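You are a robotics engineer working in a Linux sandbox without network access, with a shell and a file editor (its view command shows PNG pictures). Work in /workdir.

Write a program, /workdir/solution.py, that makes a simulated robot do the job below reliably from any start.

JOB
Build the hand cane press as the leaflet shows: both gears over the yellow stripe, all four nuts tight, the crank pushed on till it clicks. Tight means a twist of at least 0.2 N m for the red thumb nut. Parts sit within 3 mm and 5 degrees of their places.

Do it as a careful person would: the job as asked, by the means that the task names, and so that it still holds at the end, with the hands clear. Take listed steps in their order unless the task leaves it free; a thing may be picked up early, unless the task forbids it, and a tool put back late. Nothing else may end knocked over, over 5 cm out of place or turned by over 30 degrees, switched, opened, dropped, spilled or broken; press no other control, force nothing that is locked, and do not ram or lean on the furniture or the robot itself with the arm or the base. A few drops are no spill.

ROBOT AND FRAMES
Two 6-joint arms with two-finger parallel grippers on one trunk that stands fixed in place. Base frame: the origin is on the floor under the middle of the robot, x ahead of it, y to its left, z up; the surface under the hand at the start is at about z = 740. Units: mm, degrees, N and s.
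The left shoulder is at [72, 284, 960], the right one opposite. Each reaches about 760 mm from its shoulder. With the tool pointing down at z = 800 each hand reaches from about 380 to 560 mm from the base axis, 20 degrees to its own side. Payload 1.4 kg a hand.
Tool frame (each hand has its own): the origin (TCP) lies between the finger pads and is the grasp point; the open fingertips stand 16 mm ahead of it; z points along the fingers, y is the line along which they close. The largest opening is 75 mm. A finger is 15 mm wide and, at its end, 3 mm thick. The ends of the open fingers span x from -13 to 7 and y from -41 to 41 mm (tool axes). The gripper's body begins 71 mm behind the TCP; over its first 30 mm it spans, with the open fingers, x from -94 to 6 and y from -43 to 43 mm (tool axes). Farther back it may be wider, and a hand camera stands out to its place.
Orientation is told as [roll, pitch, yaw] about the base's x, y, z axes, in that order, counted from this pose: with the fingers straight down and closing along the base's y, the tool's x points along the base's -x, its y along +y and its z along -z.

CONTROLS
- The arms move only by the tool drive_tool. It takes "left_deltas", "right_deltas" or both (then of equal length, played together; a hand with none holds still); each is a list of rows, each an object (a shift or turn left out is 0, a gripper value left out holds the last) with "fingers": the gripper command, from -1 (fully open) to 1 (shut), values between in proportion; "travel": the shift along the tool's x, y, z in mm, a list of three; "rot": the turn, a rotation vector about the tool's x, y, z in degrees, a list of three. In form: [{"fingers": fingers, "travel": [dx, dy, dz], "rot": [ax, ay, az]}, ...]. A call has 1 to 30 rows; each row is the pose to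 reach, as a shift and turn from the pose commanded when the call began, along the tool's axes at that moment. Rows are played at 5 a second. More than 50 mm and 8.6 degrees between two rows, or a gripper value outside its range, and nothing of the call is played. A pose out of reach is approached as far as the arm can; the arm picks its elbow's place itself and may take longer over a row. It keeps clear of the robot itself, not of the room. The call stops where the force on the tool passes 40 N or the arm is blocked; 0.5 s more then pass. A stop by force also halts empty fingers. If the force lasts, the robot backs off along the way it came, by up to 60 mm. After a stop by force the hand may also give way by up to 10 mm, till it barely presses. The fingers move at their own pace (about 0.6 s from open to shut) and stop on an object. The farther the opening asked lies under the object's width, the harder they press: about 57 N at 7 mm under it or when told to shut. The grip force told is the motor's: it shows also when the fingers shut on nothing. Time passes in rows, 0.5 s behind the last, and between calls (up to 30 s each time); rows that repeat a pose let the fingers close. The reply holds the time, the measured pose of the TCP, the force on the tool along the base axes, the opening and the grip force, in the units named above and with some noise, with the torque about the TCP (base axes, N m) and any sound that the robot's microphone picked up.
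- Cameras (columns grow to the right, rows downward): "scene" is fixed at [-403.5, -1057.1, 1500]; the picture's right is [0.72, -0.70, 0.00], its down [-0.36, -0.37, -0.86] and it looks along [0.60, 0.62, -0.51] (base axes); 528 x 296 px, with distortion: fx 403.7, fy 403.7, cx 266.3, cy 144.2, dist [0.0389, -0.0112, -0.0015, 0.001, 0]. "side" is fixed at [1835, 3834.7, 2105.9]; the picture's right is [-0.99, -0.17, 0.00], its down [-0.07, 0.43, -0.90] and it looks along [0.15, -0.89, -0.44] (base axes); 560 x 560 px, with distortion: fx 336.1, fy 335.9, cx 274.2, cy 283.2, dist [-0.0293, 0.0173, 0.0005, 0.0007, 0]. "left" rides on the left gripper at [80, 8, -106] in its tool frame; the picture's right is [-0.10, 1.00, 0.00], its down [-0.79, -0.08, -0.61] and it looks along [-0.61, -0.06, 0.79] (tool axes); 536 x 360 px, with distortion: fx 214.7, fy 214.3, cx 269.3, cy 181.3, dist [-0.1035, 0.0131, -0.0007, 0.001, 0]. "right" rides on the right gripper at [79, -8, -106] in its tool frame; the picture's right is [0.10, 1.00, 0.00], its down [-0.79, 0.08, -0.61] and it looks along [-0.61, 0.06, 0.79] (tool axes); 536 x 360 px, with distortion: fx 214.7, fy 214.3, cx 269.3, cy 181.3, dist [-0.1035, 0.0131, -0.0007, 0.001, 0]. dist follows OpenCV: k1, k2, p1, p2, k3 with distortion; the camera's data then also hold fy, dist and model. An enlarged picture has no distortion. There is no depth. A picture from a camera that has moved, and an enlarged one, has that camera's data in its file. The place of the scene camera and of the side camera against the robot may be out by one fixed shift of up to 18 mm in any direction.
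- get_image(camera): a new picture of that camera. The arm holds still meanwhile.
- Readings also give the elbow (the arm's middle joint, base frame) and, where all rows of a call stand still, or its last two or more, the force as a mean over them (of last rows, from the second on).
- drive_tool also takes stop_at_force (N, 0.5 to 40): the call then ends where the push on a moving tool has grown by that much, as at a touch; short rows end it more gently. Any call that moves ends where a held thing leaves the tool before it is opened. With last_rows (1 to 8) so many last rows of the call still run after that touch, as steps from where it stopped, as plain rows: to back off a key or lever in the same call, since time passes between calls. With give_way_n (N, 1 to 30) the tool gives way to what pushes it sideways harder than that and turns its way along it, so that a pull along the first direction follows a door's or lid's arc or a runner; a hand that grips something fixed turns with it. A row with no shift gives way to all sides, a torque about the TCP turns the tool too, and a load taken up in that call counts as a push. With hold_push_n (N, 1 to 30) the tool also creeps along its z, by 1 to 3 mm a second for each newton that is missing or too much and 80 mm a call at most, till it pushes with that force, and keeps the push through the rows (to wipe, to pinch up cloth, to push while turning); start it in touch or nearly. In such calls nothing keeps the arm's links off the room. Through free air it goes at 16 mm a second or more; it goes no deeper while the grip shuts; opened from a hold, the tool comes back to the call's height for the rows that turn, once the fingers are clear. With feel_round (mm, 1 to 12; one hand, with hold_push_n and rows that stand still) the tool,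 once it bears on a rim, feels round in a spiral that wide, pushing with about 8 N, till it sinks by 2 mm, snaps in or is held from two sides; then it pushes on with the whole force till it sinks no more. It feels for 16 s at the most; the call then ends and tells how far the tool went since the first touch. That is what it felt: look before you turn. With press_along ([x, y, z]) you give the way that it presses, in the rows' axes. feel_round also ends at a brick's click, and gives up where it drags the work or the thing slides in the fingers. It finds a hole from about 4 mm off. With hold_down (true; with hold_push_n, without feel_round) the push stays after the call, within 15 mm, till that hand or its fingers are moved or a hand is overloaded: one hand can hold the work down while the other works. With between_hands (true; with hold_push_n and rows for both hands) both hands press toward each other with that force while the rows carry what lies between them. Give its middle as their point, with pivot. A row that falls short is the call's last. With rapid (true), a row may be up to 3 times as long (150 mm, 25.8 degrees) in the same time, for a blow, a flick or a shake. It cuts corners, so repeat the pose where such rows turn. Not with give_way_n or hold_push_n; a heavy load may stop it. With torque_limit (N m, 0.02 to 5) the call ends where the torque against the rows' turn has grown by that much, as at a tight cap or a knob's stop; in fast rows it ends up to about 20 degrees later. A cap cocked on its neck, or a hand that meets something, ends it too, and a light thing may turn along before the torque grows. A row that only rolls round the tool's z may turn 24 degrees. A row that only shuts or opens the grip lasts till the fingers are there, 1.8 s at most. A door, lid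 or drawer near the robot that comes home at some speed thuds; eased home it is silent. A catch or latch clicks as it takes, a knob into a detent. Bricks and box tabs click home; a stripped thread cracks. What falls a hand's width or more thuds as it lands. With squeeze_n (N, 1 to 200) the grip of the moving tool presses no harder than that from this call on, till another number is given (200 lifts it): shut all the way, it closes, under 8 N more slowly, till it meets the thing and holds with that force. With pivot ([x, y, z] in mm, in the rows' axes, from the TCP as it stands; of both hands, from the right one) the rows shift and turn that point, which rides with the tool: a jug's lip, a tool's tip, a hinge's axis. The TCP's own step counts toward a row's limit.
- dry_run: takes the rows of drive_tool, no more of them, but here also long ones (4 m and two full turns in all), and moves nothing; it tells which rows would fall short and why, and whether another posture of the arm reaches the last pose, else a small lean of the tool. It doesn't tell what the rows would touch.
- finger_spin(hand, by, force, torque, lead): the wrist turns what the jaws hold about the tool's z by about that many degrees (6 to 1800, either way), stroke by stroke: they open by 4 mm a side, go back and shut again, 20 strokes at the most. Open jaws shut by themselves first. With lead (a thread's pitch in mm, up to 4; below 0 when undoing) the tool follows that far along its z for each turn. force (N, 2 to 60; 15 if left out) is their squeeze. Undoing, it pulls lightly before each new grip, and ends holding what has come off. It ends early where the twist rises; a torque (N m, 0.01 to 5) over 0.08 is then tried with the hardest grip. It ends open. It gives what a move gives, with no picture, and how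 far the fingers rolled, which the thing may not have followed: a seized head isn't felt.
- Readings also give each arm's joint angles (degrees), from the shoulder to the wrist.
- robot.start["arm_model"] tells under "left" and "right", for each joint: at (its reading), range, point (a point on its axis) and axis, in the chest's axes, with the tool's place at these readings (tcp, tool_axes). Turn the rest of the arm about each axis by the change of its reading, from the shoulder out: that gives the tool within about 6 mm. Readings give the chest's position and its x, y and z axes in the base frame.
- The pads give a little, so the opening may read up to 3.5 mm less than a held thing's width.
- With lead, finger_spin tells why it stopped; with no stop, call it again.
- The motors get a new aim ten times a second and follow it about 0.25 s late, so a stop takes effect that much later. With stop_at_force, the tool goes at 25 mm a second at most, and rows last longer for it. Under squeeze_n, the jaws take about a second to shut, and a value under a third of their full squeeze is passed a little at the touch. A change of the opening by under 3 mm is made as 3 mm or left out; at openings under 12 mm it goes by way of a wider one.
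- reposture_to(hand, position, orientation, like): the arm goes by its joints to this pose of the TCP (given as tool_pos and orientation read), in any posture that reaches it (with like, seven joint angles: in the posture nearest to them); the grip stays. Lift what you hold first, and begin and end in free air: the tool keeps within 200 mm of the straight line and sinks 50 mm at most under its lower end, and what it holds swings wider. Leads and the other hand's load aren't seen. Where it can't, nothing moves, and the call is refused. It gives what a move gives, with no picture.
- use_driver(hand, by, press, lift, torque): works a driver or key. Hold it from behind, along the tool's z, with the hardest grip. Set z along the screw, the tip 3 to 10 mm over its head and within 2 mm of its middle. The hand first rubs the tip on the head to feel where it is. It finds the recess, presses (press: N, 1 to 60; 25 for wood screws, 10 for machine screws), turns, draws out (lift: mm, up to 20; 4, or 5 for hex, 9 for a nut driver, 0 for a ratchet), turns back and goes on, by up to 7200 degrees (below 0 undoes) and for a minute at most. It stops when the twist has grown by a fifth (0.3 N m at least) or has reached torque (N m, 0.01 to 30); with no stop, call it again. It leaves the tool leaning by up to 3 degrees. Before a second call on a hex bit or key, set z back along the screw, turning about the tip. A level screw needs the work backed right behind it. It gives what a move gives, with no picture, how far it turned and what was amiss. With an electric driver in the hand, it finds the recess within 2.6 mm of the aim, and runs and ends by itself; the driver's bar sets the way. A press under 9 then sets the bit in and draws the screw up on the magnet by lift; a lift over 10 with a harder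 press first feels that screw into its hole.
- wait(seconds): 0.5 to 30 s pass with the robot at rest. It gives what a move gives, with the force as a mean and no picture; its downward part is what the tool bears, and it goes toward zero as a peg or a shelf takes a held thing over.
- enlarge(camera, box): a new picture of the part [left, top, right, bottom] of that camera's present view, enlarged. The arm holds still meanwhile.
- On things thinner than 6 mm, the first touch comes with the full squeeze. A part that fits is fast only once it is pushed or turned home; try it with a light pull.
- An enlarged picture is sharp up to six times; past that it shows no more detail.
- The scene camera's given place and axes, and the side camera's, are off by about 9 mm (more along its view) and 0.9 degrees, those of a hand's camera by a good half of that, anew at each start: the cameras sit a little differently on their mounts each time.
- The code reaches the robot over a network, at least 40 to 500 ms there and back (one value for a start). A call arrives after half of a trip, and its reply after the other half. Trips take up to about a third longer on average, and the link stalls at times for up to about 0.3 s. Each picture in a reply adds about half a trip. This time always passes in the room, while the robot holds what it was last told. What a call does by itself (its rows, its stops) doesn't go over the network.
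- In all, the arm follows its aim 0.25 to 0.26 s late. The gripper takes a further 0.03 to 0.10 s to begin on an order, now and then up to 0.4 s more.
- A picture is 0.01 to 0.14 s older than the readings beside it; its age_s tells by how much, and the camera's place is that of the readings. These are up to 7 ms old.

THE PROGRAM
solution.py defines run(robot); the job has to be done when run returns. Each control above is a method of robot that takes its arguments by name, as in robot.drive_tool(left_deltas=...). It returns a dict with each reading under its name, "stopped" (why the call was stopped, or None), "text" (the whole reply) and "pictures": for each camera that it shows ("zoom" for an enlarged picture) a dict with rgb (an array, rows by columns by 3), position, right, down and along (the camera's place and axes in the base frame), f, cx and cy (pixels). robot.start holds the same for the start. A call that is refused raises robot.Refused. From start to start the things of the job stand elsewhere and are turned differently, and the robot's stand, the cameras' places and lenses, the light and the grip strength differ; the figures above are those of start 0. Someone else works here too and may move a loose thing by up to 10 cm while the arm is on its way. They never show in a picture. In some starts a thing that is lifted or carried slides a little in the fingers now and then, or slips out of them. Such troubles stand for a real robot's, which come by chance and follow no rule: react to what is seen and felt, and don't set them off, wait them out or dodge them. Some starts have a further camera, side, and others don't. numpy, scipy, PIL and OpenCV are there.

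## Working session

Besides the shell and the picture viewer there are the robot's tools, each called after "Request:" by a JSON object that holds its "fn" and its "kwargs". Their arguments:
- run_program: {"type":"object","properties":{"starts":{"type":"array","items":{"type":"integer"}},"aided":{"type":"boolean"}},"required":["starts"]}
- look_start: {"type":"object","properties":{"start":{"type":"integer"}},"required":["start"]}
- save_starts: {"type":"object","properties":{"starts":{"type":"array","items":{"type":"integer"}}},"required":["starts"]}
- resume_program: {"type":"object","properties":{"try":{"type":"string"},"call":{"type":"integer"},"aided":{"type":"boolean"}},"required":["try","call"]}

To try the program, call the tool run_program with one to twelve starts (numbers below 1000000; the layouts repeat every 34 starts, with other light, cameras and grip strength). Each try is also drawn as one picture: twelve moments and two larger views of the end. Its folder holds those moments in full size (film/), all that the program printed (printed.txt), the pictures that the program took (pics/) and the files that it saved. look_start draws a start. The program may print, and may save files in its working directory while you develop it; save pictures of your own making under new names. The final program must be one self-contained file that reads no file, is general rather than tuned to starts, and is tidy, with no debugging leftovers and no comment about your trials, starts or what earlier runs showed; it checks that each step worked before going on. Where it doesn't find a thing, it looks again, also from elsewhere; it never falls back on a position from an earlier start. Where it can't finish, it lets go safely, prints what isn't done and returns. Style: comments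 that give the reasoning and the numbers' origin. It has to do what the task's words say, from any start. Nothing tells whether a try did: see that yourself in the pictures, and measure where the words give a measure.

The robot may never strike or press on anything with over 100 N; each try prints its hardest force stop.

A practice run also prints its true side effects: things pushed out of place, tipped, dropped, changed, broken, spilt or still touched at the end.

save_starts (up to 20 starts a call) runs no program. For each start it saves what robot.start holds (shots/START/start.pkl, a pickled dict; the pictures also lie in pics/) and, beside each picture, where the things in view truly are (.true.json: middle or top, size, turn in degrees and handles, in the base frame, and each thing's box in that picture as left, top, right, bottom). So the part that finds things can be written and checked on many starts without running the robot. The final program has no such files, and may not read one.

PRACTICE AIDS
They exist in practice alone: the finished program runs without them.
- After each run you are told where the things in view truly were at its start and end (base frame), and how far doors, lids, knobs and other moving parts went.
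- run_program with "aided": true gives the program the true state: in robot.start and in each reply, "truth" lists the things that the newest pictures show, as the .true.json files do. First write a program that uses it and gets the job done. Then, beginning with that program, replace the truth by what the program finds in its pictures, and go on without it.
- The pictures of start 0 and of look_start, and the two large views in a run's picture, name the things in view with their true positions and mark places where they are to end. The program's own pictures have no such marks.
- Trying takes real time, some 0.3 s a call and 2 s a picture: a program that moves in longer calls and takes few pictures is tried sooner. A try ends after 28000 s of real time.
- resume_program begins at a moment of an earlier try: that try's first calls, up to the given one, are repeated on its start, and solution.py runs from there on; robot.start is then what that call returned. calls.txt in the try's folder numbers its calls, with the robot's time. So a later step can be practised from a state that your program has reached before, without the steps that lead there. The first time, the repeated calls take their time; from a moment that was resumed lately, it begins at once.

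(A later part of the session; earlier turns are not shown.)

```bash
cd /workdir; cat src/92_handle.py
```

```text
# ----------------------------------------------------------------------------
# Taking parts up and putting them down
# ----------------------------------------------------------------------------
class Handler(Bench):
    def relocate(self, picture, part, thorough):
        """Corrects a loose part's pose by a picture; False if it isn't there."""
        kind, screens = part.kind, [(shape, T, 1.0) for shape, T in self.world.solids(part) if shape is not CRADLES]
        if not picture.shows(part.middle[None])[0] and not thorough:
            return False
        # From another posture the arm's errors shift things by up to 15 mm.
        T = guesses(picture, kind.shape, kind.colour, part.pose[None], 15 / kind.shape.radius, 1, 0.06)[0]
        ray = T[:3, 3] - picture.eye
        T[:3, 3] -= ray * self.world.hovering(kind, T) / ray[2]
        T = refine(picture, kind, T, springs((10, 10, 3), 6 if kind.leans else (0.6, 0.6, 6)), 4, screens)
        score, share = likeness(picture, kind, T, screens)
        if thorough and score < kind.sure + 0.05 and kind not in (SHORT, LONG):
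            rival, other = recognise(picture, kind, picture.project(part.middle)[0], screens)
            if rival > score + 0.02:
                score, T = rival, other
        if score < kind.sure - (0.17 if thorough else 0.05) or share < 0.3:
            return False
        part.rise = self.world.hovering(kind, T)
        part.pose = shift(z=-part.rise) @ T
        return True

    def inspect(self, hand, part):
        """A close look at a part and its neighbours. If the part has gone, it is struck off."""
        world = self.world
        near = [p for p in world.parts if p is not part and not p.fitted and p.kind not in (SHORT, LONG)
                and norm(p.middle - part.middle) < 45 + p.kind.shape.radius + min(part.kind.shape.radius, 30)]
        if near:
            picture = hand.look(np.vstack([apply(p.pose, p.kind.shape.probes) for p in near]), 15)
            for other in near:
                self.relocate(picture, other, False)
        if self.relocate(hand.look(apply(part.pose, part.kind.shape.probes), 24), part, True):
            return True
        world.parts.remove(part)
        self.search(part.middle)
        return False

    def search(self, point):
        """Looks for missing parts round a point, first with the hand that is nearer."""
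        side = 1 if point[1] > 0 else -1
        for hand, turned in ((self.hands[side], 0), (self.hands[side], 30 * side), (self.hands[-side], 0)):
            picture = self.overview(hand, point, turned, margin=170)
            if picture is not None and self.note_parts([picture]):
                return True
        return False

    def take(self, part, side, onward):
        """Picks a part up. onward: what each grip, on each twin, will cost later. Returns the grip and twin."""
        hand, kind, world = self.hands[side], part.kind, self.world
        later = onward.min(1) + kind.grip_costs
        for looks in range(4):
            costs, tools = world.pick_costs(side, part, later)
            costs += later[:, None]
            if looks:
                costs += (3 - np.einsum('ijkl,kl->ij', tools[..., :3, :3], hand.tool[:3, :3])) * 4      # rather stay as it is
            if costs.min() == np.inf:
                return None
            i, j = np.unravel_index(costs.argmin(), costs.shape)
            tool, step = tools[i, j], gap(hand.tool, lifted(tools[i, j], HOVER))
            if looks and norm(step[:3]) < 25 and norm(step[3:]) < 20 or looks == 3:
                break
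            if not self.travel(hand, joints(side, lifted(tool, HOVER)), WIDEST) or not self.inspect(hand, part):
                return None
        # The fingers go down halfway between the part and its neighbours.
        openings = np.minimum(kind.widths[i] + 2 * PLAY + np.arange(0, 15, 2), WIDEST)
        clear = world.clearance(side, np.tile(tool, (len(openings), 1, 1)), openings, world.solids(part))
        opening = openings[np.minimum(clear + 1.5, (openings - kind.widths[i]) / 2).argmax()]
        tool, seen = shift(z=part.rise) @ tool, shift(z=part.rise) @ part.pose
        hand.glide(lifted(tool, HOVER), opening=opening)
        down = hand.glide(tool, 10) and hand.settle(tool, 2.5, 2) < 4
        if down:
            hand.grip(0)
        if not down or not -5 < hand.opening - kind.widths[i] < 4.5:
            hand.grip(opening)
            hand.glide(lifted(hand.tool, HOVER), 10)
            return None
        j = onward[i].argmin()
        hand.part, hand.width, hand.weight, hand.slipped_at = part, hand.opening, kind.weight, part.middle
        hand.held = inv(hand.tool) @ seen @ kind.twins[costs[i].argmin()] @ inv(kind.twins[j])
        hand.held = hand.squared(hand.held, inv(kind.grips[i, j]))
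        hand.glide(shift(z=HOVER) @ hand.tool, 12)
        self.check_hold(hand)
        return i, j

    def check_hold(self, hand, press=None):
        """Looks how the part lies in the fingers; False if it doesn't show there."""
        part = hand.part
        picture = hand.look(apply(hand.tool @ hand.held, part.kind.shape.probes), 8)
        kind, tool, T = part.kind, hand.tool, hand.tool @ hand.held
        screens = [(shape, S, 1.0) for shape, S in self.world.solids(part, press=press) if shape is not CRADLES]
        # The pads fix it across them; along them it may slide and swing.
        stiffness = springs((3, 0.7, 3), 6 if kind is NUT else (1.5, 6, 1.5), tool[:3, :3])
        found = refine(picture, kind, T, stiffness, 3, screens)
        score = likeness(picture, kind, found, screens)[0]
        if score < kind.sure - 0.1:
            swung = np.array([tool @ shift(z=z) @ turn('y', a) @ hand.held for a in range(-40, 41, 8) for z in (0, 6, 12)])
            for start in [T] + guesses(picture, kind.shape, kind.colour, swung, 8 / kind.shape.radius, 3, 0.05):
                start = tool @ shift(y=-(inv(tool) @ start @ inv(hand.held))[1, 3]) @ inv(tool) @ start
                other = refine(picture, kind, start, stiffness, 6, screens)
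                rival = likeness(picture, kind, other, screens)[0] - 0.06
                if rival > score:
                    score, found = rival, other
        if score > 0.3:      # glare may spoil the colour
            if kind is NUT:      # how its ribs stand is of no account
                found[:3, :3] = least_turn(T[:3, 2], found[:3, 2]) @ T[:3, :3]
            hand.held = inv(tool) @ found
        return score > 0.3

    def let_go(self, hand, play=PLAY):
        hand.relax()
        hand.grip(min(hand.width + 2 + 2 * play, WIDEST))
        hand.part = None

    def put_down(self, hand, T):
        """Sets the held part on the table at pose T."""
        part = hand.part
        if not self.travel(hand, joints(hand.side, shift(z=HOVER) @ T @ inv(hand.held))):
            raise Mishap('the arm was stopped on its way')
        self.check_hold(hand)
        tool = T @ inv(hand.held)
        hand.glide(shift(z=3) @ tool, 10)
        hand.weight = 0.0
        hand.glide(shift(z=-3) @ tool)      # a little too low, so that it surely rests
        part.pose = shift(z=-self.world.hovering(part.kind, hand.tool @ hand.held)) @ hand.tool @ hand.held
        self.let_go(hand)
        hand.glide(lifted(tool, HOVER), 12)

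    def empty_hands(self):
        """After a mishap: puts down what a hand still holds, and looks for what it has lost."""
        world = self.world
        for side, hand in self.hands.items():
            part = hand.part
            if part and (self.check_hold(hand) or hand.opening > 4):
                poses, costs = world.resting_places(part.kind, world.solids(part))
                poses, costs = np.vstack([[part.pose], *poses]), np.r_[0, costs.ravel()]      # or back where it lay
                poses = (poses[:, None] @ part.kind.twins).reshape(-1, 4, 4)
                tools = poses @ inv(hand.held)
                costs = np.repeat(costs, len(part.kind.twins)) + world.reach_costs(side, tools, TABLE_Z - 20)
                best = np.argsort(costs)[:300]
                costs = costs[best] - world.clearance(side, tools[best], hand.opening + 2 * PLAY, world.solids(part))
                if costs.min() == np.inf:
                    raise Unfinished(f'there is nowhere to put the {part.kind.name} down')
                self.put_down(hand, poses[best[costs.argmin()]])
            elif part:
                hand.part, hand.weight = None, 0.0
                world.parts.remove(part)
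                self.search(np.r_[hand.slipped_at[:2], TABLE_Z + BOARD])

    def move(self, part, ends, keep_out=(), worth=np.inf):
        """Carries a part to a spot from which it is better taken; False if there is no way to that costs less than worth."""
        starts = {side: self.world.pick_costs(side, part)[0] for side in self.hands}
        stop = self.world.stopover(part, starts, ends, keep_out)
        if stop is None or stop[0] > worth:
            return False
        _, side, T, there = stop
        if self.take(part, side, there):
            self.put_down(self.hands[side], T)
        return True

    def unblock(self, part, ends):
        """Moves away a neighbour that keeps the hands from a part. ends gives a kind's grip costs for fitting."""
        world = self.world
        near = [p for p in world.parts if p is not part and not p.fitted and p.kind not in (SHORT, LONG)
                and norm(p.middle - part.middle) < p.kind.shape.radius + part.kind.shape.radius + 50]
        near.sort(key=lambda p: min(world.pick_costs(side, part, without=p)[0].min() for side in self.hands))
        room_for_it = (Shape([box((-60, 60), (-60, 60), (-30, 30))], pitch=40), pose(part.middle))
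        return any(self.move(p, ends(p.kind), [room_for_it]) for p in near)

    # -- drawing the frame near --------------------------------------------------
    def draw_near(self, ends):
        """Slides the frame along the lane between the boards, to where both hands can reach into it."""
        world, bench = self.world, self.stands[0]
        ways = np.arange(0, 181, 5)
        middles = apply(bench, ways[:, None] * -Y_AXIS)
        way = ways[(middles[:, 0] > 427) & (world.ground.within(world.ground.table, middles) > 70)].max(initial=0)
        goal, lane = bench @ shift(y=-way), Shape([box((-108, 108), (-88 - way, 0), (0, 50))], pitch=40)
        for _ in range(10):
            blocking = [p for p in world.parts if way and not p.fitted
                        and lane.distance(apply(inv(bench) @ p.pose, p.kind.shape.corners)).min() < 0]
            if not any(self.move(p, ends(p.kind, goal), [(lane, bench), (FRAME, goal)]) for p in blocking):
                break
        for splay in (12, 18, 15):
            if norm(gap(world.press, goal)[:3]) < 15:
                break
            self.drag(goal, splay)
            self.review_frame()

    def review_frame(self):
        """Finds out where the frame stands after it has moved."""
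        self.stands.append(self.world.press)
        if not any([self.view_frame(hand, *view) for hand in self.hands.values() for view in ((20, 50, 0), (60, 45, 0))]):
            raise Unfinished('the press frame was lost from sight')

    def drag(self, goal, splay):
        """Each hand pinches a pier, the low pillar at the front of a cheek, and they draw the frame to the goal.

        The hands point inward by splay degrees, or they would be too close to each other.
        """
        world, start, hands = self.world, self.world.press, list(self.hands.values())
        grips, stands = [], np.array([start, *line(start, goal, 30, 5)])
        for hand in hands:
            across = rot('z', -hand.side * splay) @ X_AXIS
            options = np.array([T for T, _, _ in pinches((-hand.side * CHEEK_X, -60, 62), across, -UP, 15, range(20, 71, 5), [0])])
            tools = stands[:, None] @ options
            costs = strain(slack(joints(hand.side, tools))).max(0) + tightness(world.clearance(hand.side, tools[0], 42, world.solids()))
            if costs.min() == np.inf:
                return
            grips.append(options[costs.argmin()])
        arrived = []
        for hand, grip in zip(hands, grips):
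            self.arch(hand, joints(hand.side, start @ grip @ shift(z=-60)), 50)
            picture = hand.look(apply(start, FRAME.probes))
            seen, score, _ = fit(picture, FRAME, start, springs(6, 1), (16, 10, 6, 4), 'green')
            arrived.append(score > 0.45 and hand.glide(seen @ grip, 12, 42) and norm(gap(hand.tool, seen @ grip)[:3]) < 5)
        if all(arrived):
            for hand in hands:
                hand.grip(0)
            self.pull(hands, goal)
        drive_both(hands, [[hand.q] * 3 for hand in hands], (44, 44))
        drive_both(hands, [hand.led(hand.straight(hand.tool, shift(z=30) @ hand.tool @ shift(z=-50), 15)) for hand in hands])

    def pull(self, hands, goal):
        aim = self.world.press
        grips = [inv(aim) @ hand.tool for hand in hands]
        pinched, leads = np.array([grip[:3, 3] for grip in grips]), np.zeros((2, 3))
        for _ in range(int(norm(gap(aim, goal)[:3]) / 12) + 10):
            # The arms give some 25 mm before the frame slides, so each aim leads by what its hand has lagged.
            # Across the lane they share one lead, so that they don't work against each other.
            lags = apply(inv(aim), [hand.tool[:3, 3] for hand in hands]) - pinched
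            lags[:, 0], lags[:, 2] = lags[:, 0].mean(), 0
            if np.allclose(aim, goal) and norm(lags).max() < 4 or norm(leads).max() > 55:
                break
            leads, aim = leads - 0.6 * lags, line(aim, goal, 12, 2)[0]
            if not drive_both(hands, [[joints(hand.side, aim @ shift(*lead) @ grip)] for hand, grip, lead in zip(hands, grips, leads)]):
                break
        # The arms must stop pulling before the fingers open, or they would spring away.
        drive_both(hands, [[hand.q] * 2 for hand in hands])
        tools = np.array([hand.tool[:3, 3] for hand in hands])
        across, before = tools[1] - tools[0], pinched[1] - pinched[0]
        R = rot('z', np.degrees(np.arctan2(across[1], across[0]) - np.arctan2(before[1], before[0])))
        self.world.press = pose(np.r_[(tools.mean(0) - R @ pinched.mean(0))[:2], TABLE_Z], R)
```

```bash
cd /workdir; cat src/95_job.py; cat exp/r1.py; cat exp/spy.py
```

```text
# ----------------------------------------------------------------------------
# Building the press
# ----------------------------------------------------------------------------
PITCH = 1.25         # of the studs' thread (M8)
LOOSE_NUT = 8.5      # a nut slips down to this height above its seat before the thread begins


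class Builder(Handler):
    def __init__(self, robot):
        super().__init__(robot)
        self.steps, self.frame_moved = leaflet(), False

    def end_costs(self, kind, press=None):
        """For each side, what each grip on a kind of part costs for fitting it in any of its open places."""
        places = [place for step in self.steps for place in step if place.kind is kind and place.part is None]
        return {side: np.min([self.world.place_costs(side, place, self.world.press if press is None else press)[0]
                              for place in places], axis=0) for side in self.hands}

    def fetch(self, places):
        """Gets a part into a hand, in a grip that suits one of the places.

        Returns the hand, that place and how far above it the hand must let go.
        """
        world, kind = self.world, places[0].kind
        plans = {side: np.array([world.place_costs(side, place, world.press) for place in places]) for side in self.hands}
        ends = {side: plan[:, 0].min(0) for side, plan in plans.items()}
        if min(cost.min() for cost in ends.values()) == np.inf:
            raise Unfinished(f'neither hand can reach the place of the {kind.name}')
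        for _ in range(10):
            loose = [p for p in world.parts if p.kind is kind and not p.fitted]
            if not loose:
                if not self.note_parts(self.tour()) and not self.note_parts(self.tour(25, 260)):
                    break
                continue
            later = {side: ends[side].min(1) + kind.grip_costs for side in ends}
            direct = {(p, side): (world.pick_costs(side, p, later[side])[0].min(1) + later[side]).min() for p in loose for side in ends}
            part, side = min(direct, key=direct.get)
            # A second grip after a stop on the way is better than one poor grip.
            if direct[part, side] > 15 and any(self.move(p, ends, worth=direct[part, side] - 2) for p in loose):
                continue
            if direct[part, side] < np.inf:
                grip = self.take(part, side, ends[side])
                if grip:
                    costs, drops = plans[side][:, :, grip[0], grip[1]].T
                    return self.hands[side], places[costs.argmin()], drops[costs.argmin()]
            elif not any(self.unblock(p, self.end_costs) for p in loose):
                world.parts.remove(part)      # it may have been mistaken
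                self.search(part.middle)
        raise Unfinished(f'no {kind.name} could be taken up')

    def sight(self, hand, press):
        """Where the frame is seen from here, which is all that counts."""
        world = self.world
        picture = hand.look(apply(press, FRAME.corners), 5)
        if hand.part:
            picture.screens.append((hand.part.kind.shape, hand.tool @ hand.held, 1.5))

        def fitted(T, mm, reaches):
            screens = [(p.kind.shape, T @ p.pose, 1.0) for p in world.parts if p.fitted]
            return fit(picture, FRAME, T, springs(mm, mm / 6), reaches, 'green', screens, most=700)[:2]

        T, score = fitted(press, 5, (14, 9, 6, 4, 3))
        if score < self.FRAME_MET:
            turned = np.array([press @ turn('z', a) for a in range(-24, 25, 4)])
            for start in guesses(picture, FRAME, 'green', turned, 0.5, 3, 0.04):
                other, rival = fitted(fitted(start, 20, (24, 16, 10))[0], 5, (9, 6, 4, 3))
                if rival > score + 0.04:
                    T, score = other, rival
        moved = gap(world.press, T)
        if score < 0.42 or norm(moved[:2]) > 25 or abs(moved[5]) > 6:
            self.frame_moved = True
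            raise Mishap('the frame is not where it was')
        return T

    def line_up(self, hand, T, press):
        """Brings the held part to pose T (press axes) by sight. Returns the frame as seen."""
        for _ in range(4):
            press = self.sight(hand, press)
            if not self.check_hold(hand, press) and hand.opening < 4:
                raise Mishap('the fingers are empty')
            tool = press @ T @ inv(hand.held)
            step = gap(hand.tool, tool)
            near = norm(step[:3]) < 4 and norm(step[3:]) < 2.5
            if not near:
                hand.glide(tool, 10)
            hand.settle(tool, 1.3, 2)
            if near:
                break
        return press

    def advance(self, hand, start, end):
        """Takes the held part from one pose to another, in stages so short that a snag does no harm."""
        way = unit(end[:3, 3] - start[:3, 3])
        for T in line(start, end, 15, 6):
            hand.glide(T @ inv(hand.held), 4)
            for force in (3, 5, None):
                if gap(hand.tool @ hand.held, T)[:3] @ way < 3.5:
                    break
                if force is None:
                    return False
                hand.rattle(T @ inv(hand.held), force * way)
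        return True

    def insert(self, hand, place, drop):
        """Brings the held part along its way. Returns the frame as last seen."""
        world, kind = self.world, place.kind
        if not self.travel(hand, joints(hand.side, world.press @ place.way[0] @ inv(hand.held))):
            raise Mishap('the arm was stopped on its way')
        press = self.sight(hand, world.press)
        self.check_hold(hand, press)
        cost, height = world.place_costs(hand.side, place, world.press, hand)
        if cost == np.inf:
            raise Mishap(f'the {kind.name} has slid too far in the fingers')
        # A nut slips 6 mm on to its stud before the thread begins; the crank's catch is some way down its socket.
        goal = {NUT: shift(z=LOOSE_NUT - 1), CRANK: shift(x=10)}.get(kind, shift(z=max(drop, height.item()))) @ place.pose
        corners = [*place.way, goal]
        for k, (here, there) in enumerate(zip(corners, corners[1:])):
            hand.retreat.append(press @ here @ inv(hand.held))
            if k < min(place.stations):
                hand.glide(press @ there @ inv(hand.held), 8)
                continue
            for _ in range(8):
                press = self.line_up(hand, here, press)
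                if self.advance(hand, press @ here, press @ there):
                    break
                hand.glide(press @ here @ inv(hand.held), 8)
            else:
                raise Mishap(f'the {kind.name} would not go in')
        return press

    def fit_part(self, places):
        hand, place, drop = self.fetch([place for place in places if place.part is None])
        part, kind = hand.part, place.kind
        press = self.sight(hand, self.insert(hand, place, drop))
        self.check_hold(hand, press)
        log('HELD AT', gap(press @ place.pose, hand.tool @ hand.held))
        if kind is NUT:
            self.start_thread(hand, place, press)
        elif kind is CRANK:
            self.push_on(hand, place, press)
        elif not drop:
            self.bed(hand, press @ place.pose)
        self.let_go(hand, 3)
        part.fitted, part.pose, place.part = True, place.pose, part
        if kind is CRANK:
            hand.retreat = [hand.tool @ shift(z=-50)]
        elif kind is NUT:
            hand.retreat = [shift(z=25) @ hand.tool]
        else:
            hand.retreat = [T for T in hand.retreat if T[2, 3] > hand.tool[2, 3] + 20] + [lifted(hand.tool, 20)]
        hand.back_out()
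        if kind is NUT:
            return self.screw_down(place)
        self.verify(hand, place, self.sight(hand, press))

    def attempt(self, step, *arguments):
        """Does a step; after a mishap, gets the hands clear and empty and tries again."""
        for _ in range(6):
            try:
                for hand in self.hands.values():
                    hand.back_out()
                self.empty_hands()
                if self.frame_moved:
                    self.review_frame()
                    self.frame_moved = False
                    self.draw_near(self.end_costs)
                return step(*arguments)
            except Mishap as mishap:
                trouble = str(mishap)
                log('MISHAP', trouble)
        raise Unfinished(trouble)

    def verify(self, hand, place, press):
        T = press @ place.pose
        picture = hand.look(apply(T, place.kind.shape.probes), 15)
        screens = [(shape, S, 1.0) for shape, S in self.world.solids(place.part, press=press) if shape is not CRADLES]
        found = refine(picture, place.kind, T, springs(3, 3), 4, screens)
        log('VERIFY', place.kind.name, gap(place.pose, inv(press) @ found))
        return likeness(picture, place.kind, found, screens)

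    def bed(self, hand, T):
        """Presses the held part down lightly and rocks it sideways, so that it finds the bottom of its seat."""
        tool = T @ inv(hand.held)
        hand.weight, hand.push = 0.0, -3 * UP
        rocks = [nudge(tool, np.r_[mm * T[:3, 1], 0, 0, 0]) for mm in (0, 4, 4, -4, -4, 2, -2, 0)]
        hand.play([q + k * SHAKE for q, k in zip(joints(hand.side, np.array(rocks)), FADING)])
        return gap(T, hand.tool @ hand.held)

    # -- nuts --------------------------------------------------------------------
    def start_thread(self, hand, place, press):
        """Turns a nut that has slipped on to its stud as far as the grip that brought it allows."""
        span = min(self.world.strokes(hand.side, place, inv(hand.held))[0], 120)
        tools = press @ shift(z=LOOSE_NUT) @ place.pose @ turn('z', -np.linspace(0, span, span // 7 + 2)) @ inv(hand.held)
        hand.push = -3 * UP
        hand.play(joints(hand.side, tools), torque_limit=0.3)

    def nut_height(self, hand, place, press, height):
        """How far a nut is seen above its seat, near a guess; None if it doesn't show on its stud."""
        T = press @ shift(z=height) @ place.pose
        picture = hand.look(apply(T, NUT.shape.probes), 10)
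        found = refine(picture, NUT, T, springs((0.2, 0.2, 5), 1), 5)
        off = gap(place.pose, inv(press) @ found)
        log('NUT AT', off, 'guess', height)
        return off[2] if likeness(picture, NUT, found)[0] > 0.3 else None

    def screw_down(self, place):
        """Runs a nut down stroke by stroke, with the hand and tilt that give the longest stroke, and tightens it."""
        world, press = self.world, self.world.press
        options = [(world.strokes(side, place, grip), side, grip, tilt) for side in self.hands for tilt in range(-40, 41, 5)
                   for grip, _, _ in [next(pinches((0, 0, 3), Y_AXIS, -UP, 26, [tilt], [9]))]]
        spans, side, grip, _ = max(options, key=lambda option: min(option[0].max(), 200) - abs(option[3]))
        hand, span, height = self.hands[side], min(spans.max(), 200), LOOSE_NUT
        first = 5 * (spans.argmax() + (spans.max() - span) // 10)
        log('STROKE', side, _, first, span)
        if span < 30:
            raise Unfinished('neither hand can turn a nut')
        seen = [press, press]      # the frame as it shows from the two ends of the stroke

        def aims(start, end, pace, z):
            shares = np.linspace(start, end, int(abs(end - start) * span / pace) + 2)
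            return list(joints(side, np.array([nudge(seen[0], s * gap(*seen)) @ shift(z=z) @ place.pose @ turn('z', -first - s * span)
                                               for s in shares]) @ grip))

        self.travel(hand, aims(1, 1, 20, 35)[0], 42)
        seen[0] = seen[1] = self.sight(hand, press)
        hand.play(hand.led(aims(1, 0, 8, 35)))
        seen[0] = self.sight(hand, seen[0])
        hand.retreat = [hand.tool]
        hand.glide(forward(side, aims(0, 0, 20, height)[0]), 8)
        stuck = 0
        for n in range(int(14 * 360 / span)):
            if n % 4 == 0 or height < 2.5:
                seen[0] = self.sight(hand, seen[0])
                now = self.nut_height(hand, place, seen[0], height)
                height = height if now is None else now
            near = height < 1.2 + PITCH * span / 360
            hand.push = -2 * UP * (n < 2)
            path = aims(0, 1, 5 if near else 14, max(height, 0))
            hand.play(path[:1] * 2)
            hand.grip(0, squeeze_n=18)
            free = hand.play(path, torque_limit=0.15 if near else 0.3, rapid=not near)
            turned = np.clip(np.argmin(norm(np.array(path) - hand.q)) / (len(path) - 1), 0, 1)
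            log('fwd', n, height, turned, gap(forward(side, path[-1]), hand.tool), hand.opening, hand.reading('contact_force'), hand.reading('ft_torque').round(2).tolist(), hand.reply['time'])
            height -= PITCH * turned * span / 360
            hand.relax()
            hand.grip(42)
            if n == 0:
                seen[1] = self.sight(hand, seen[1])
            hand.play(aims(turned, 0, 20, max(height, 0)), rapid=True)
            if not free and near:
                path = aims(0, min(1, 60 / span), 1.5, 0)
                hand.play(path[:1] * 2)
                hand.grip(0, squeeze_n=45)
                for part in (path[:len(path) // 2], path[len(path) // 2:]):
                    free = hand.play(part, torque_limit=0.3)
                    log('tight', free, gap(forward(side, path[0]), hand.tool), hand.opening, hand.reading('contact_force'), hand.reading('ft_torque').round(2).tolist())
                    if not free:
                        break
                hand.relax()
                hand.grip(42)
                if not free:
                    break
                hand.play(path[::-5] + path[:1])
        hand.grip(42, squeeze_n=200)
        self.nut_height(hand, place, self.sight(hand, seen[0]), 0)
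        hand.back_out()

    # -- the crank -----------------------------------------------------------------
    def push_on(self, hand, place, press):
        for force in (5, 9, 13, 17, 21, 25):
            hand.rattle(press @ shift(x=4) @ place.pose @ inv(hand.held), -force * press[:3, 0], (0, 1.5, -1.5, 1.5, -1.5, 0))
            log('pushed', force, gap(press @ place.pose, hand.tool @ hand.held), hand.reading('contact_force'))
            if 'click' in hand.reply['text']:
                break
        hand.play([hand.q] * 2)
        press = self.sight(hand, press)
        self.check_hold(hand, press)
        log('CRANK AT', gap(press @ place.pose, hand.tool @ hand.held))


@guarded
def run(robot):
    job=Builder(robot); JOB[:]=[job]
    job.get_bearings(); job.survey(); checkpoint(job,'survey')
    job.attempt(job.draw_near,job.end_costs); checkpoint(job,'near')
    failed=set()
    for n,step in enumerate(job.steps):
        for m in range(1 if step[0].kind is CRANK else len(step)):
            if failed & {2,3,4,5} and n in (3,4,5,6,10) or 7 in failed and n==8: continue
            try: job.attempt(job.fit_part,step)
            except Unfinished as e: log('UNFINISHED',e); failed.add(n)
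            except robot.Refused as e: log('REFUSED',traceback.format_exc()); failed.add(n)
            truth(); checkpoint(job,f's{n}_{m}')
    for h in job.hands.values(): h.back_out()
    job.empty_hands()
    job.view_frame(job.hands[-1],60,45,0); truth()
    job.view_frame(job.hands[1],20,50,0); truth()
    print('failed',failed)
# ---- development wrapper: logs, overlays, checkpoints ----
import pickle,time,os,functools,traceback,builtins
np.set_printoptions(precision=1,suppress=True,linewidth=200)
LOGF=open('log.txt','w'); os.makedirs('ov',exist_ok=True); os.makedirs('ck',exist_ok=True)
STATE=dict(calls=0,depth=0,pic=None,t=0.)
def log(*a):
    LOGF.write(f"{STATE['calls']:4d} {'  '*STATE['depth']}"+' '.join(f'{x:.2f}' if isinstance(x,(float,np.floating)) else str(x) for x in a)+'\n'); LOGF.flush()
SHAPES={k.name:k.shape for k in KINDS+[LONG]}; SHAPES.update(frame=FRAME,cradles=CRADLES,f0=FINGER_SHAPES[0],f1=FINGER_SHAPES[1],body=BODY_SHAPE)
NAMED={**{'S'+n:s for n,s in SHAPES.items()},**{'K'+k.name:k for k in KINDS+[LONG]}}
class Spy:
    def __init__(s,r): s.r=r; s.start=r.start
    def __getattr__(s,n):
        f=getattr(s.r,n)
        if n=='Refused': return f
        def g(**k):
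            r=f(**k); STATE['calls']+=1; STATE['t']=r.get('time',STATE['t']); STATE['reply']=r
            if r.get('truth'): STATE['truth']=r['truth']
            t=r['text']; extra=[l for l in t.split('\n') if l.strip() and not l.startswith(('left_','right_','time','chest')) and 'joints allow' not in l and not l.startswith('stops so far')]
            if n!='enlarge' and (r['stopped'] or extra): log('!!',n,r['stopped'],' | '.join(extra)[:400])
            return r
        return g
def flush_pic():
    p=STATE['pic']
    if p is None: return
    im=(255*np.clip(p.rgb/255,0,1)**0.8).astype(np.uint8); im=cv2.resize(im,None,fx=2,fy=2,interpolation=cv2.INTER_CUBIC)
    for (S,_),(T,scr) in p.fits.items():
        k,_=S.seen_edges(apply(inv(T),p.eye)); X=apply(T,S.points[k]); X=X[p.shows(X,scr)]
        for a,b in (p.project(X)[0]*2+.5).round().astype(int): cv2.circle(im,(int(a),int(b)),1,(255,0,255) if S is FRAME else (0,255,255),-1)
    cv2.imwrite(f'ov/{p.n:04d}.jpg',im[::-1,::-1,::-1],[1,88]); STATE['pic']=None
_look,_fit,_like=Hand.look,fit,likeness
def look_(s,*a,**k):
    flush_pic(); p=_look(s,*a,**k); p.n=STATE['calls']; p.fits={}; STATE['pic']=p
    d=dict(STATE['reply']['pictures']['zoom']); d['rgb']=cv2.imencode('.png',d['rgb'])[1]
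    pickle.dump(dict(pic=d,camera=p.camera,tool=s.tool,opening=s.opening,gains=s.gains.copy(),side=s.side,held=s.held if s.part else None,kind=s.part.kind.name if s.part else None,
        press=JOB[0].world.press if JOB and JOB[0].world else None,where=STATE.get('where')),open(f'ov/{p.n:04d}.pkl','wb'))
    return p
Hand.look=look_
def fit(picture,shape,T,stiffness,reaches,colour=None,screens=(),belief=None,most=400):
    r=_fit(picture,shape,T,stiffness,reaches,colour,screens,belief,most)
    if not STATE.get('quiet') and hasattr(picture,'fits'):
        picture.fits[(shape,tuple(np.round(T[:3,3]/40)))]=(r[0],screens)
        log('fit',[n for n,s in SHAPES.items() if s is shape],r[1],r[2].count,gap(T,r[0]))
    return r
def likeness(picture,kind,T,screens=()):
    r=_like(picture,kind,T,screens)
    if not STATE.get('quiet'): log('likeness',kind.name,*r)
    return r
def quiet(name):
    f=globals()[name]
    def g(*a,**k):
        q=STATE.get('quiet'); STATE['quiet']=True
        try: r=f(*a,**k)
        finally: STATE['quiet']=q
        if not q and name=='recognise':
            log('recognise',a[1].name,r[0])
            if r[1] is not None: a[0].fits[(a[1].shape,'r')]=(r[1],())
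        if name=='find_parts':
            for p in r:
                log('found',p.kind.name,p.middle,'up',p.pose[2,:3])
                for pic in a[0]: pic.fits[(p.kind.shape,id(p))]=(p.pose,())
            for pic in a[0]: STATE['pic']=pic; flush_pic()
        return r
    globals()[name]=g
for n in ('recognise','find_parts','seek_frame'): quiet(n)
def brief(x):
    if isinstance(x,Hand): return x.name
    if isinstance(x,Part): return f'{x.kind.name}@{x.middle}'
    if isinstance(x,Place): return f'{x.kind.name}>{x.pose[:3,3]}'
    if isinstance(x,np.ndarray): return f'T{x[:3,3]}' if x.shape==(4,4) else str(x) if x.size<8 else '.'
    if isinstance(x,(tuple,list)) and len(x)<5: return '('+','.join(brief(y) for y in x)+')'
    if isinstance(x,(float,np.floating)): return f'{x:.2f}'
    return str(x) if isinstance(x,(int,bool,str,np.integer,np.bool_,type(None))) else '.'
def trace(cls,name):
    f=getattr(cls,name)
    def g(s,*a,**k):
        log(name,*[brief(x) for x in a]); STATE['depth']+=1; w=STATE.get('where'); STATE['where']=name
        try: r=f(s,*a,**k)
        finally: STATE['depth']-=1; STATE['where']=w
        log(name,'->',brief(r)); return r
    setattr(cls,name,g)
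def aimed(name):
    f=getattr(Hand,name)
    def g(s,T,*a,**k):
        r=f(s,T,*a,**k); log(s.name,name,T[:3,3],'miss',gap(T,s.tool),'F',s.reading('contact_force'),'open',s.opening); return r
    setattr(Hand,name,g)
for n in ('glide','settle'): aimed(n)
aimed('rattle')
_grip=Hand.grip
def grip_(s,o,**k):
    T=s.tool; _grip(s,o,**k); log(s.name,'grip',o,'->',s.opening,s.reading('finger_force'),'moved',gap(T,s.tool))
Hand.grip=grip_
_both=drive_both
def drive_both(hands,aims,*a,**k):
    r=_both(hands,aims,*a,**k); log('both',*[f"{h.tool[:3,3]} lag{gap(forward(h.side,q[-1]),h.tool)} F{h.reading('contact_force')}" for h,q in zip(hands,aims)]); return r
_arch=Bench.arch
def arch_(s,h,q,*a):
    r=_arch(s,h,q,*a); log(h.name,'arch',q,'miss',gap(forward(h.side,q),h.tool),'dq',(h.q-q).round(2).tolist()); return r
Bench.arch=arch_
for c in (Bench,Handler,Builder):
    for n,f in list(vars(c).items()):
        if callable(f) and not isinstance(f,staticmethod) and n not in('__init__','arch','travel','viewpoint','sight_frame','balance','relocate','attempt','end_costs'): trace(c,n)
def truth():
    T=STATE.get('truth') or []; f=[t for t in T if 'frame' in t['name']]
    if not f: return log('TRUTH none')
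    F=pose((*f[0]['centre'][:2],740),rot('z',f[0]['yaw'])); W=JOB[0].world.press
    if F[:3,0]@W[:3,0]<0: F=F@turn('z',180)
    out=[]
    for t in T:
        c=apply(inv(F),t['centre'])
        if abs(c[0])<150 and abs(c[1])<90 and t is not f[0]: out.append(f"{t['name'].split()[0][:5]}{c.round().astype(int).tolist()}y{(t['yaw']-f[0]['yaw']+90)%180-90:.0f}t{t['tilt']}".replace(' ',''))
    log('TRUTH',f[0]['centre'][:2],f[0]['yaw'],' '.join(out))
JOB=[]; TRACE=[]
_take=Hand.take
def take_(s,reply,command):
    _take(s,reply,command); TRACE.append(dict(j=s.reading('joint angles'),pos=s.reading('tool_pos'),call=STATE['calls'],side=s.side,q=s.read_q,aim=joints(s.side,s.command),F=s.reading('contact_force'),M=s.reading('ft_torque'),part=s.part.kind.name if s.part else None,where=STATE.get('where'),tag=STATE.get('tag'),true=s.q,bias=s.bias.copy(),held=s.held))
Hand.take=take_
class P(pickle.Pickler):
    def persistent_id(s,o):
        if isinstance(o,Spy): return 'robot'
        if isinstance(o,(Shape,Kind)):
            for n,v in NAMED.items():
                if v is o: return n
        if isinstance(o,type) and o.__name__ in('Hand','Part','World','Ground','Place','Builder'): return 'C'+o.__name__
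def checkpoint(job,tag,**extra):
    flush_pic(); P(open(f'ck/{tag}.pkl','wb')).dump((STATE['calls'],job,extra)); log('CHECKPOINT',tag,'call',STATE['calls'],'t',STATE['t'],'cpu',time.process_time(),'rss',__import__('resource').getrusage(0).ru_maxrss//1000,time.strftime('%H:%M:%S'))
def restore(robot,path):
    class U(pickle.Unpickler):
        def persistent_load(s,n): return robot if n=='robot' else globals()[n[1:]] if n[0]=='C' else NAMED[n]
    STATE['calls'],job,extra=U(open(path,'rb')).load()
    fresh=leaflet()
    for a,b in zip(fresh,job.steps):
        for x,y in zip(a,b): x.part=y.part
    for h in job.hands.values():
        for k,v in dict(bias=np.zeros(6),weight=0.,push=np.zeros(3),retreat=[]).items(): h.__dict__.setdefault(k,v)
        h.__dict__.pop('droop',None)
    for p in job.world.parts: p.__dict__.setdefault('rise',0.)
    job.steps=fresh; job.__dict__.setdefault('frame_moved',False); JOB[:]=[job]
    return job
def guarded(f):
    def run(robot):
        try: f(Spy(robot))
        except Exception: log(traceback.format_exc()); builtins.print(traceback.format_exc()[-600:])
        flush_pic(); pickle.dump(TRACE,open('trace.pkl','wb'))
    return run
```

```bash
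cd /workdir; cat src/40_models.py; sed -n 95,235p src/50_vision.py
```

```text
# ----------------------------------------------------------------------------
# The kit. Sizes were measured in enlarged pictures of the parts.
# Press axes: origin under the middle of the base, x along the rollers to the
# crank, y away from the feed side, z up. Each part's axes are those of the
# press when it is in its place, with the origin in its middle.
# ----------------------------------------------------------------------------
TABLE_Z = 740.0
BOARD = 8.0           # thickness of the two boards that the parts lie on
CHEEK_X = 64.0        # middle of a cheek
STUD_Y, STUD_TOP, POST_TOP = 30.0, 181.5, 153.0
PIN_Y, PIN_TOP, PIER_TOP = -59.2, 103.7, 86.9
FLOOR_TOP, WALL_TOP = 14.4, 43.5


def face_circle(axis, place, radius, middle, facing, sides=16):
    return prism(axis, [place], circle(radius, middle, sides)), np.eye(3)['xyz'.index(axis)] * facing


def frame_shape():
    x = (CHEEK_X - 7.7, CHEEK_X + 7.7)
    post = prism('x', x, [(16.3, WALL_TOP), (41.7, WALL_TOP), (41.7, POST_TOP), (20.3, POST_TOP), (16.3, POST_TOP - 4)])
    stud = lathe('z', [(POST_TOP, 3.7), (STUD_TOP - 0.7, 3.7), (STUD_TOP, 3.2)], (CHEEK_X, STUD_Y), 16)
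    pin = lathe('z', [(PIER_TOP, 3.7), (PIN_TOP - 3.9, 3.7), (PIN_TOP, 2)], (CHEEK_X, PIN_Y), 16)
    wall = prism('x', x, [(-71.9, FLOOR_TOP), (72.4, FLOOR_TOP), (57.8, WALL_TOP), (-71.9, WALL_TOP)])
    pier = box(x, (-71.9, -41.7), (WALL_TOP, PIER_TOP))
    gusset = prism('x', x, [(41.7, WALL_TOP), (57.8, WALL_TOP), (41.7, 88.9)])
    cheek = mirrored([post, stud], 'y') + [pin, wall, pier, gusset]
    rails = mirrored([box((-30.4, 30.4), (28.2, 34), (FLOOR_TOP, 16.8))], 'y')
    stripe = prism('z', [FLOOR_TOP], [(-96.2, -75), (-77.6, -75), (-77.6, 75), (-96.2, 75)])
    shape = Shape(mirrored(cheek, 'x') + rails + [box((-99.3, 99.3), (-77.5, 77.5), (2.3, FLOOR_TOP))], [(stripe, UP)], 3.0)
    x, y, z = shape.points.T
    shape.plain = (z < np.where(y < -50, PIER_TOP, POST_TOP) + 0.1) & (x > -75)      # not steel, not the stripe
    return shape


def block_shape(half, saddle_up, saddle_down):
    """A web between the posts with a flange on each face, and half-round saddles for the shafts."""
    a = np.radians([0, 22.5, 45, 67.5, 90])
    ys, depths = [*(7.5 * np.sin(a)), 15.3], [*(7.5 * np.cos(a)), 0]
    slices = [prism('x', (-12.6, 12.6), [(ys[k], z) for k in (i, i + 1) for z in
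                                        (half - saddle_up * depths[k], saddle_down * depths[k] - half)])
              for i in range(5)]
    return Shape(mirrored(slices + mirrored([box((8.7, 12.6), (15.3, 19.9), (-half, half))], 'x'), 'y'), pitch=1.0)


def bridge_shape():
    """Its long edges say nothing of where it ends, so the holes get many samples."""
    holes = [face_circle('z', 6.8 * s, 5, (0, STUD_Y * t), s, 40) for s in (1, -1) for t in (1, -1)]
    return Shape([box((-11, 11), (-43.9, 43.9), (-6.8, 6.8))], holes, 2.2, shiny=True)


def nut_shape():
    """A red body with twelve ribs on a brass boss. Its distance is told from its size, so the ribs count."""
    rib = np.array([(12.2, -3.27), (13.5, 0), (12.2, 3.27)])
    ribs = [prism('z', (-4, 8), np.vstack([rib, -rib])) @ rot('z', a) for a in range(0, 180, 30)]
    shape = Shape(ribs + [lathe('z', [(-8, 7.8), (-4, 7.8)], sides=24)], [face_circle('z', 8 * s, 4.1, (0, 0), s) for s in (1, -1)], 1.0)
    shape.plain = shape.points[:, 2] > -4.1
    shape.sharp &= np.abs(shape.tangents[:, 2]) < 0.5      # the ribs are shaded as if round
    return shape


def feed_shape():
    holes = [face_circle('z', z, 5, (CHEEK_X * t, 0), s) for s, z in ((1, -7.4), (-1, -12)) for t in (1, -1)]
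    fins = mirrored([box((18.1, 23.8), (-15.3, 15.3), (-7.4, 11.3))], 'x')
    return Shape([box((-74, 74), (-15.3, 15.3), (-12, -7.4))] + fins, holes, 1.5)


def pan_shape():
    def wall(low, high):
        return np.array([(*p, -13.3) for p in low] + [(*p, 13.3) for p in high])
    side = wall(itertools.product((-52.8, 52.8), (26.2, 27.3)), itertools.product((-54, 54), (27.3, 28.4)))
    end = wall(itertools.product((51.7, 52.8), (-27.3, 27.3)), itertools.product((52.9, 54), (-28.4, 28.4)))
    return Shape(mirrored([side], 'y') + mirrored([end], 'x') + [box((-52.8, 52.8), (-27.3, 27.3), (-13.3, -12))], pitch=1.5, shiny=True)


def strainer_shape():
    feet = mirrored(mirrored([box((38, 42), (14, 18), (-10.5, -3.5))], 'x'), 'y')
    return Shape([box((-49, 49), (-24, 24), (-3.5, -2)), box((-20, 20), (-1.5, 1.5), (-2, 10.6))] + feet, pitch=1.5)


def roller_shape(end):
    """The gear's teeth and the body's flutes show as smooth outlines of about these radii."""
    return Shape([lathe('x', [(-92, 27.3), (-80, 27.3)], sides=32), lathe('x', [(-50.3, 24.3), (50.3, 24.3)], sides=32),
                  lathe('x', [(-94, 6.7), (end - 1, 6.7), (end, 6)], sides=16)])


def crank_shape():
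    """The origin is the mouth of the socket; the arm hangs down."""
    end = (0, -73.3)
    return Shape([lathe('x', [(0, 11.7), (1, 12.7), (23.3, 12.7), (24.3, 11.7)], sides=24),
                  box((1.6, 7.3), (-7.8, 7.8), (end[1], 0)), lathe('x', [(1.3, 10.2), (8.2, 10.2)], end),
                  lathe('x', [(8.2, 7.8), (22, 10.2), (56.2, 10.2), (58.9, 6)], end)],
                 [face_circle('x', 0, 8.4, (0, 0), -1)], 1.5)


# One finger in tool axes, from its inner face: z, lowest x, highest x, thickness at these two, set-back.
FINGER = np.array([(13.3, -5.1, 6.1, 1.0, 2.5, 0), (3.7, -14.2, 6.2, 1.1, 4.2, 0), (-13.7, -28.4, 6.7, 5.5, 7.2, 0.7),
                   (-32.7, -44.1, 7.2, 12.1, 14.7, 1.8), (-50.7, -64.5, 6.3, 21.5, 23.4, 1.5), (-64.7, -95, 6.9, 25.6, 28, 0.9)])


def finger_pieces(opening):
    cuts = [np.array([(lo, back, z), (hi, back, z), (hi, t_hi, z), (lo, t_lo, z)]) + (0, opening / 2, 0)
            for z, lo, hi, t_lo, t_hi, back in FINGER]
    return [np.vstack(cuts[i:i + 2]) for i in range(len(cuts) - 1)]


        if scale in self.maps:
            return self.maps[scale]
        fine = min(1.0, 3 * scale)
        rgb = self.shrunk(self.rgb, fine)
        gx, gy = [cv2.Sobel(rgb, cv2.CV_32F, *d, ksize=3, scale=1 / 8) / (rgb + 25) for d in ((1, 0), (0, 1))]
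        xx, xy, yy = (gx * gx).sum(2), (gx * gy).sum(2), (gy * gy).sum(2)
        maps, size = [], self.shrunk(self.rgb, scale).shape[1::-1]
        for a in np.arange(8) * np.pi / 8:
            along = np.maximum(float(np.cos(a) ** 2) * xx + float(np.sin(2 * a)) * xy + float(np.sin(a) ** 2) * yy, 0)
            e = np.maximum(np.sqrt(along) - 1.5 * np.sqrt(np.maximum(xx + yy - along, 0)), 0)
            e = cv2.dilate((e / (e + 0.04)).astype(np.float32), np.ones((5, 5)))
            maps.append(cv2.resize(e, size, interpolation=cv2.INTER_AREA))
        return self.maps.setdefault(scale, np.array(maps))


class Edges:
    """A shape's edge samples that a picture should show, with the picture's edges near each."""

    def __init__(self, picture, shape, T, reach, colour=None, screens=(), most=400):
        k, outline = shape.seen_edges(apply(inv(T), picture.eye), most)
        X = apply(T, shape.points[k])
        u, depth = picture.project(X)
        tangent = picture.project(X + 0.1 * shape.tangents[k] @ T[:3, :3].T)[0] - u
        keep = picture.shows(X, screens) & (norm(tangent) * depth / picture.f > 0.025)
        self.share = keep.mean() if len(k) else 0.0
        self.index, self.outline, self.X, self.u, depth, tangent = [a[keep] for a in (k, outline, X, u, depth, unit(tangent))]
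        self.count = len(self.index)
        if not self.count:
            return
        n = np.c_[tangent[:, 1], -tangent[:, 0]]
        out = picture.project(self.X + 0.1 * (shape.n1 + shape.n2)[self.index] @ T[:3, :3].T)[0] - self.u
        self.n = n * np.where(np.sum(out * n, axis=1) < 0, -1, 1)[:, None]
        x = (self.u - picture.middle) / picture.f
        # Pixels along the normal for each mm and degree that the shape is nudged.
        J = (np.c_[self.n, -np.sum(self.n * x, axis=1)] * (picture.f / depth)[:, None]) @ picture.camera[:3, :3].T
        self.J = np.c_[J, np.radians(np.cross(self.X - T[:3, 3], J))]
        # A shiny part shows its own colour only on faces that look up.
        normals = np.stack([shape.n1[self.index], shape.n2[self.index]]) @ T[:3, :3].T
        tinted = np.any((np.sum(normals * (picture.eye - self.X), axis=-1) > 0) & (normals[..., 2] > 0.5), axis=0)
        self._search(picture, reach, colour, shape.plain[self.index] & (tinted | (not shape.shiny)), shape.shiny)

    def _search(self, picture, reach, colour, plain, shiny):
        steps = np.arange(-reach - 1, reach + 2)
        n = self.n[:, None].astype(np.float32)
        grid = self.u[:, None] + steps[:, None] * n
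        gx, gy = sample(picture.gx, grid), sample(picture.gy, grid)
        along, across = gx * n[..., :1] + gy * n[..., 1:], gx * n[..., 1:] - gy * n[..., :1]
        # The place of an edge comes from the plain gradient, its weight from the contrast.
        size = norm(along)
        a, b, c = size[:, :-2], size[:, 1:-1], size[:, 2:]
        peak = (b >= a) & (b > c)
        offset = steps[1:-1] + np.where(peak, 0.5 * (a - c) / np.minimum(a - 2 * b + c, -1e-6), 0)
        level = sample(picture.rgb, grid) + 25
        e = np.maximum(norm(along / level) - 1.2 * norm(across / level) - 0.004, 0)[:, 1:-1] * peak
        weight = e / (e + 0.04)
        if colour:
            inner, outer = [sample(picture.colour(colour), grid[:, 1:-1] + s * n) for s in (-3, 3)]
            suits = np.where(self.outline[:, None], inner * (1 - 0.5 * outer), (np.maximum if shiny else np.minimum)(inner, outer))
            weight = weight * np.where(plain[:, None], 0.1 + 0.9 * suits, 1)
        best = np.argsort(-weight, axis=1)[:, :4]
        self.offset, self.weight = np.take_along_axis(offset, best, 1), np.take_along_axis(weight, best, 1)

    def solve(self, widths, stiffness, pull):
        """The nudge that best lays the samples on edges, each choosing softly among its candidates."""
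        step = np.zeros(6)
        for width in widths:
            p = self.weight * np.exp(-0.5 * ((self.offset - (self.J @ step)[:, None]) / width) ** 2)
            total = p.sum(1)
            self.met = total / (total + 0.1)
            self.aim = (p * self.offset).sum(1) / (total + 1e-9)
            self.trust = 0.2 * self.met / width ** 2      # neighbouring samples err alike: one in five counts
            self.information = (self.J.T * self.trust) @ self.J
            step = np.linalg.solve(self.information + stiffness, (self.J.T * self.trust) @ self.aim + stiffness @ pull)
        return step


def springs(mm, degrees, axes=None):
    """Stiffness of a belief about a pose that is good to so many mm and degrees along the given axes."""
    K = np.diag(1 / np.r_[np.broadcast_to(mm, 3), np.broadcast_to(degrees, 3)] ** 2.0)
    if axes is None:
        return K
    R = np.kron(np.eye(2), axes)
    return R @ K @ R.T


def fit(picture, shape, T, stiffness, reaches, colour=None, screens=(), belief=None, most=400):
    """Refines pose T. Returns it with the share of its visible edges that were met, and those edges."""
    belief = T if belief is None else belief
    for reach in reaches:
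        edges = Edges(picture, shape, T, reach, colour, screens, most)
        if edges.count < 20:
            return T, 0.0, edges
        T = nudge(T, edges.solve(np.geomspace(reach / 2, max(reach / 5, 0.9), 4), stiffness, gap(T, belief)))
    return T, edges.met.mean(), edges


def guesses(picture, shape, colour, poses, window, count, grain=0.1):
    """Slides each pose over the picture by up to window radii; returns the best few that differ.

    The score adds edges met and the part's colour inside its outline, less that colour just outside.
    """
    middles = poses[:, :3, :3] @ shape.middle + poses[:, :3, 3]
    radius = shape.radius * picture.f / max(np.median(picture.project(middles)[1]), 60)
    scale = min(1.0, 1.25 ** -round(np.log(grain * radius) / np.log(1.25)))      # in steps, so that the maps are shared
    half = int(np.ceil(window * radius * scale))
    tint = picture.shrunk(picture.colour(colour), scale)
    maps = np.concatenate([picture.ridges(scale), tint[None]])
    maps = np.pad((maps * 255).astype(np.uint8), ((0, 0), (2 * half + 1,) * 2, (2 * half + 1,) * 2), constant_values=40)
    windows = np.lib.stride_tricks.sliding_window_view(maps, (2 * half + 1,) * 2, axis=(1, 2))

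    def project(points):
        return (picture.project(points @ poses[:, :3, :3].transpose(0, 2, 1) + poses[:, None, :3, 3])[0] + 0.5) * scale - 0.5

    def mean(layer, u, counted=None):
        x, y = [np.clip(np.round(u[..., k]).astype(int) + half + 1, 0, windows.shape[2 - k] - 1) for k in (0, 1)]
        counted = np.ones(x.shape, bool) if counted is None else counted
        total = (windows[layer, y, x] * counted[..., None, None]).sum(1, dtype=np.uint16)
        return total / (255.0 * np.maximum(counted.sum(1), 1))[:, None, None]

    views = [shape.view(d) for d in np.einsum('nji,nj->ni', poses[:, :3, :3], picture.eye - middles)]
    edge, rim, skin = [np.array(a) for a in zip(*views)]
    u = project(shape.points[edge])
    t = project(shape.points[edge] + shape.tangents[edge]) - u
    score = mean(np.round(np.arctan2(-t[..., 0], t[..., 1]) * 8 / np.pi).astype(int) % 8, u)
    u = project(shape.points[rim])
    out = unit(project(shape.points[rim] + shape.n1[rim] + shape.n2[rim]) - u)
    inner = mean(8, project(shape.skin[skin]), shape.coloured(skin, poses[:, 2, :3]))
    score += 0.4 * (inner + (inner if shape.shiny else mean(8, u - out)) - mean(8, u + 1.5 * out))
    score = score.reshape(len(poses), -1)
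    found = []
    for i in np.argsort(-score.max(1))[:20 * count]:
        slid = np.array(np.divmod(score[i].argmax(), 2 * half + 1))[::-1] - half
        T = poses[i].copy()
        T[:3, 3] += picture.camera[:3, :2] @ slid * picture.project(middles[i])[1] / (scale * picture.f)
        if all(norm(apply(T, shape.probes) - apply(other, shape.probes)).max() > 0.3 * shape.radius for other in found):
            found.append(T)
        if len(found) == count:
            break
    return found
```

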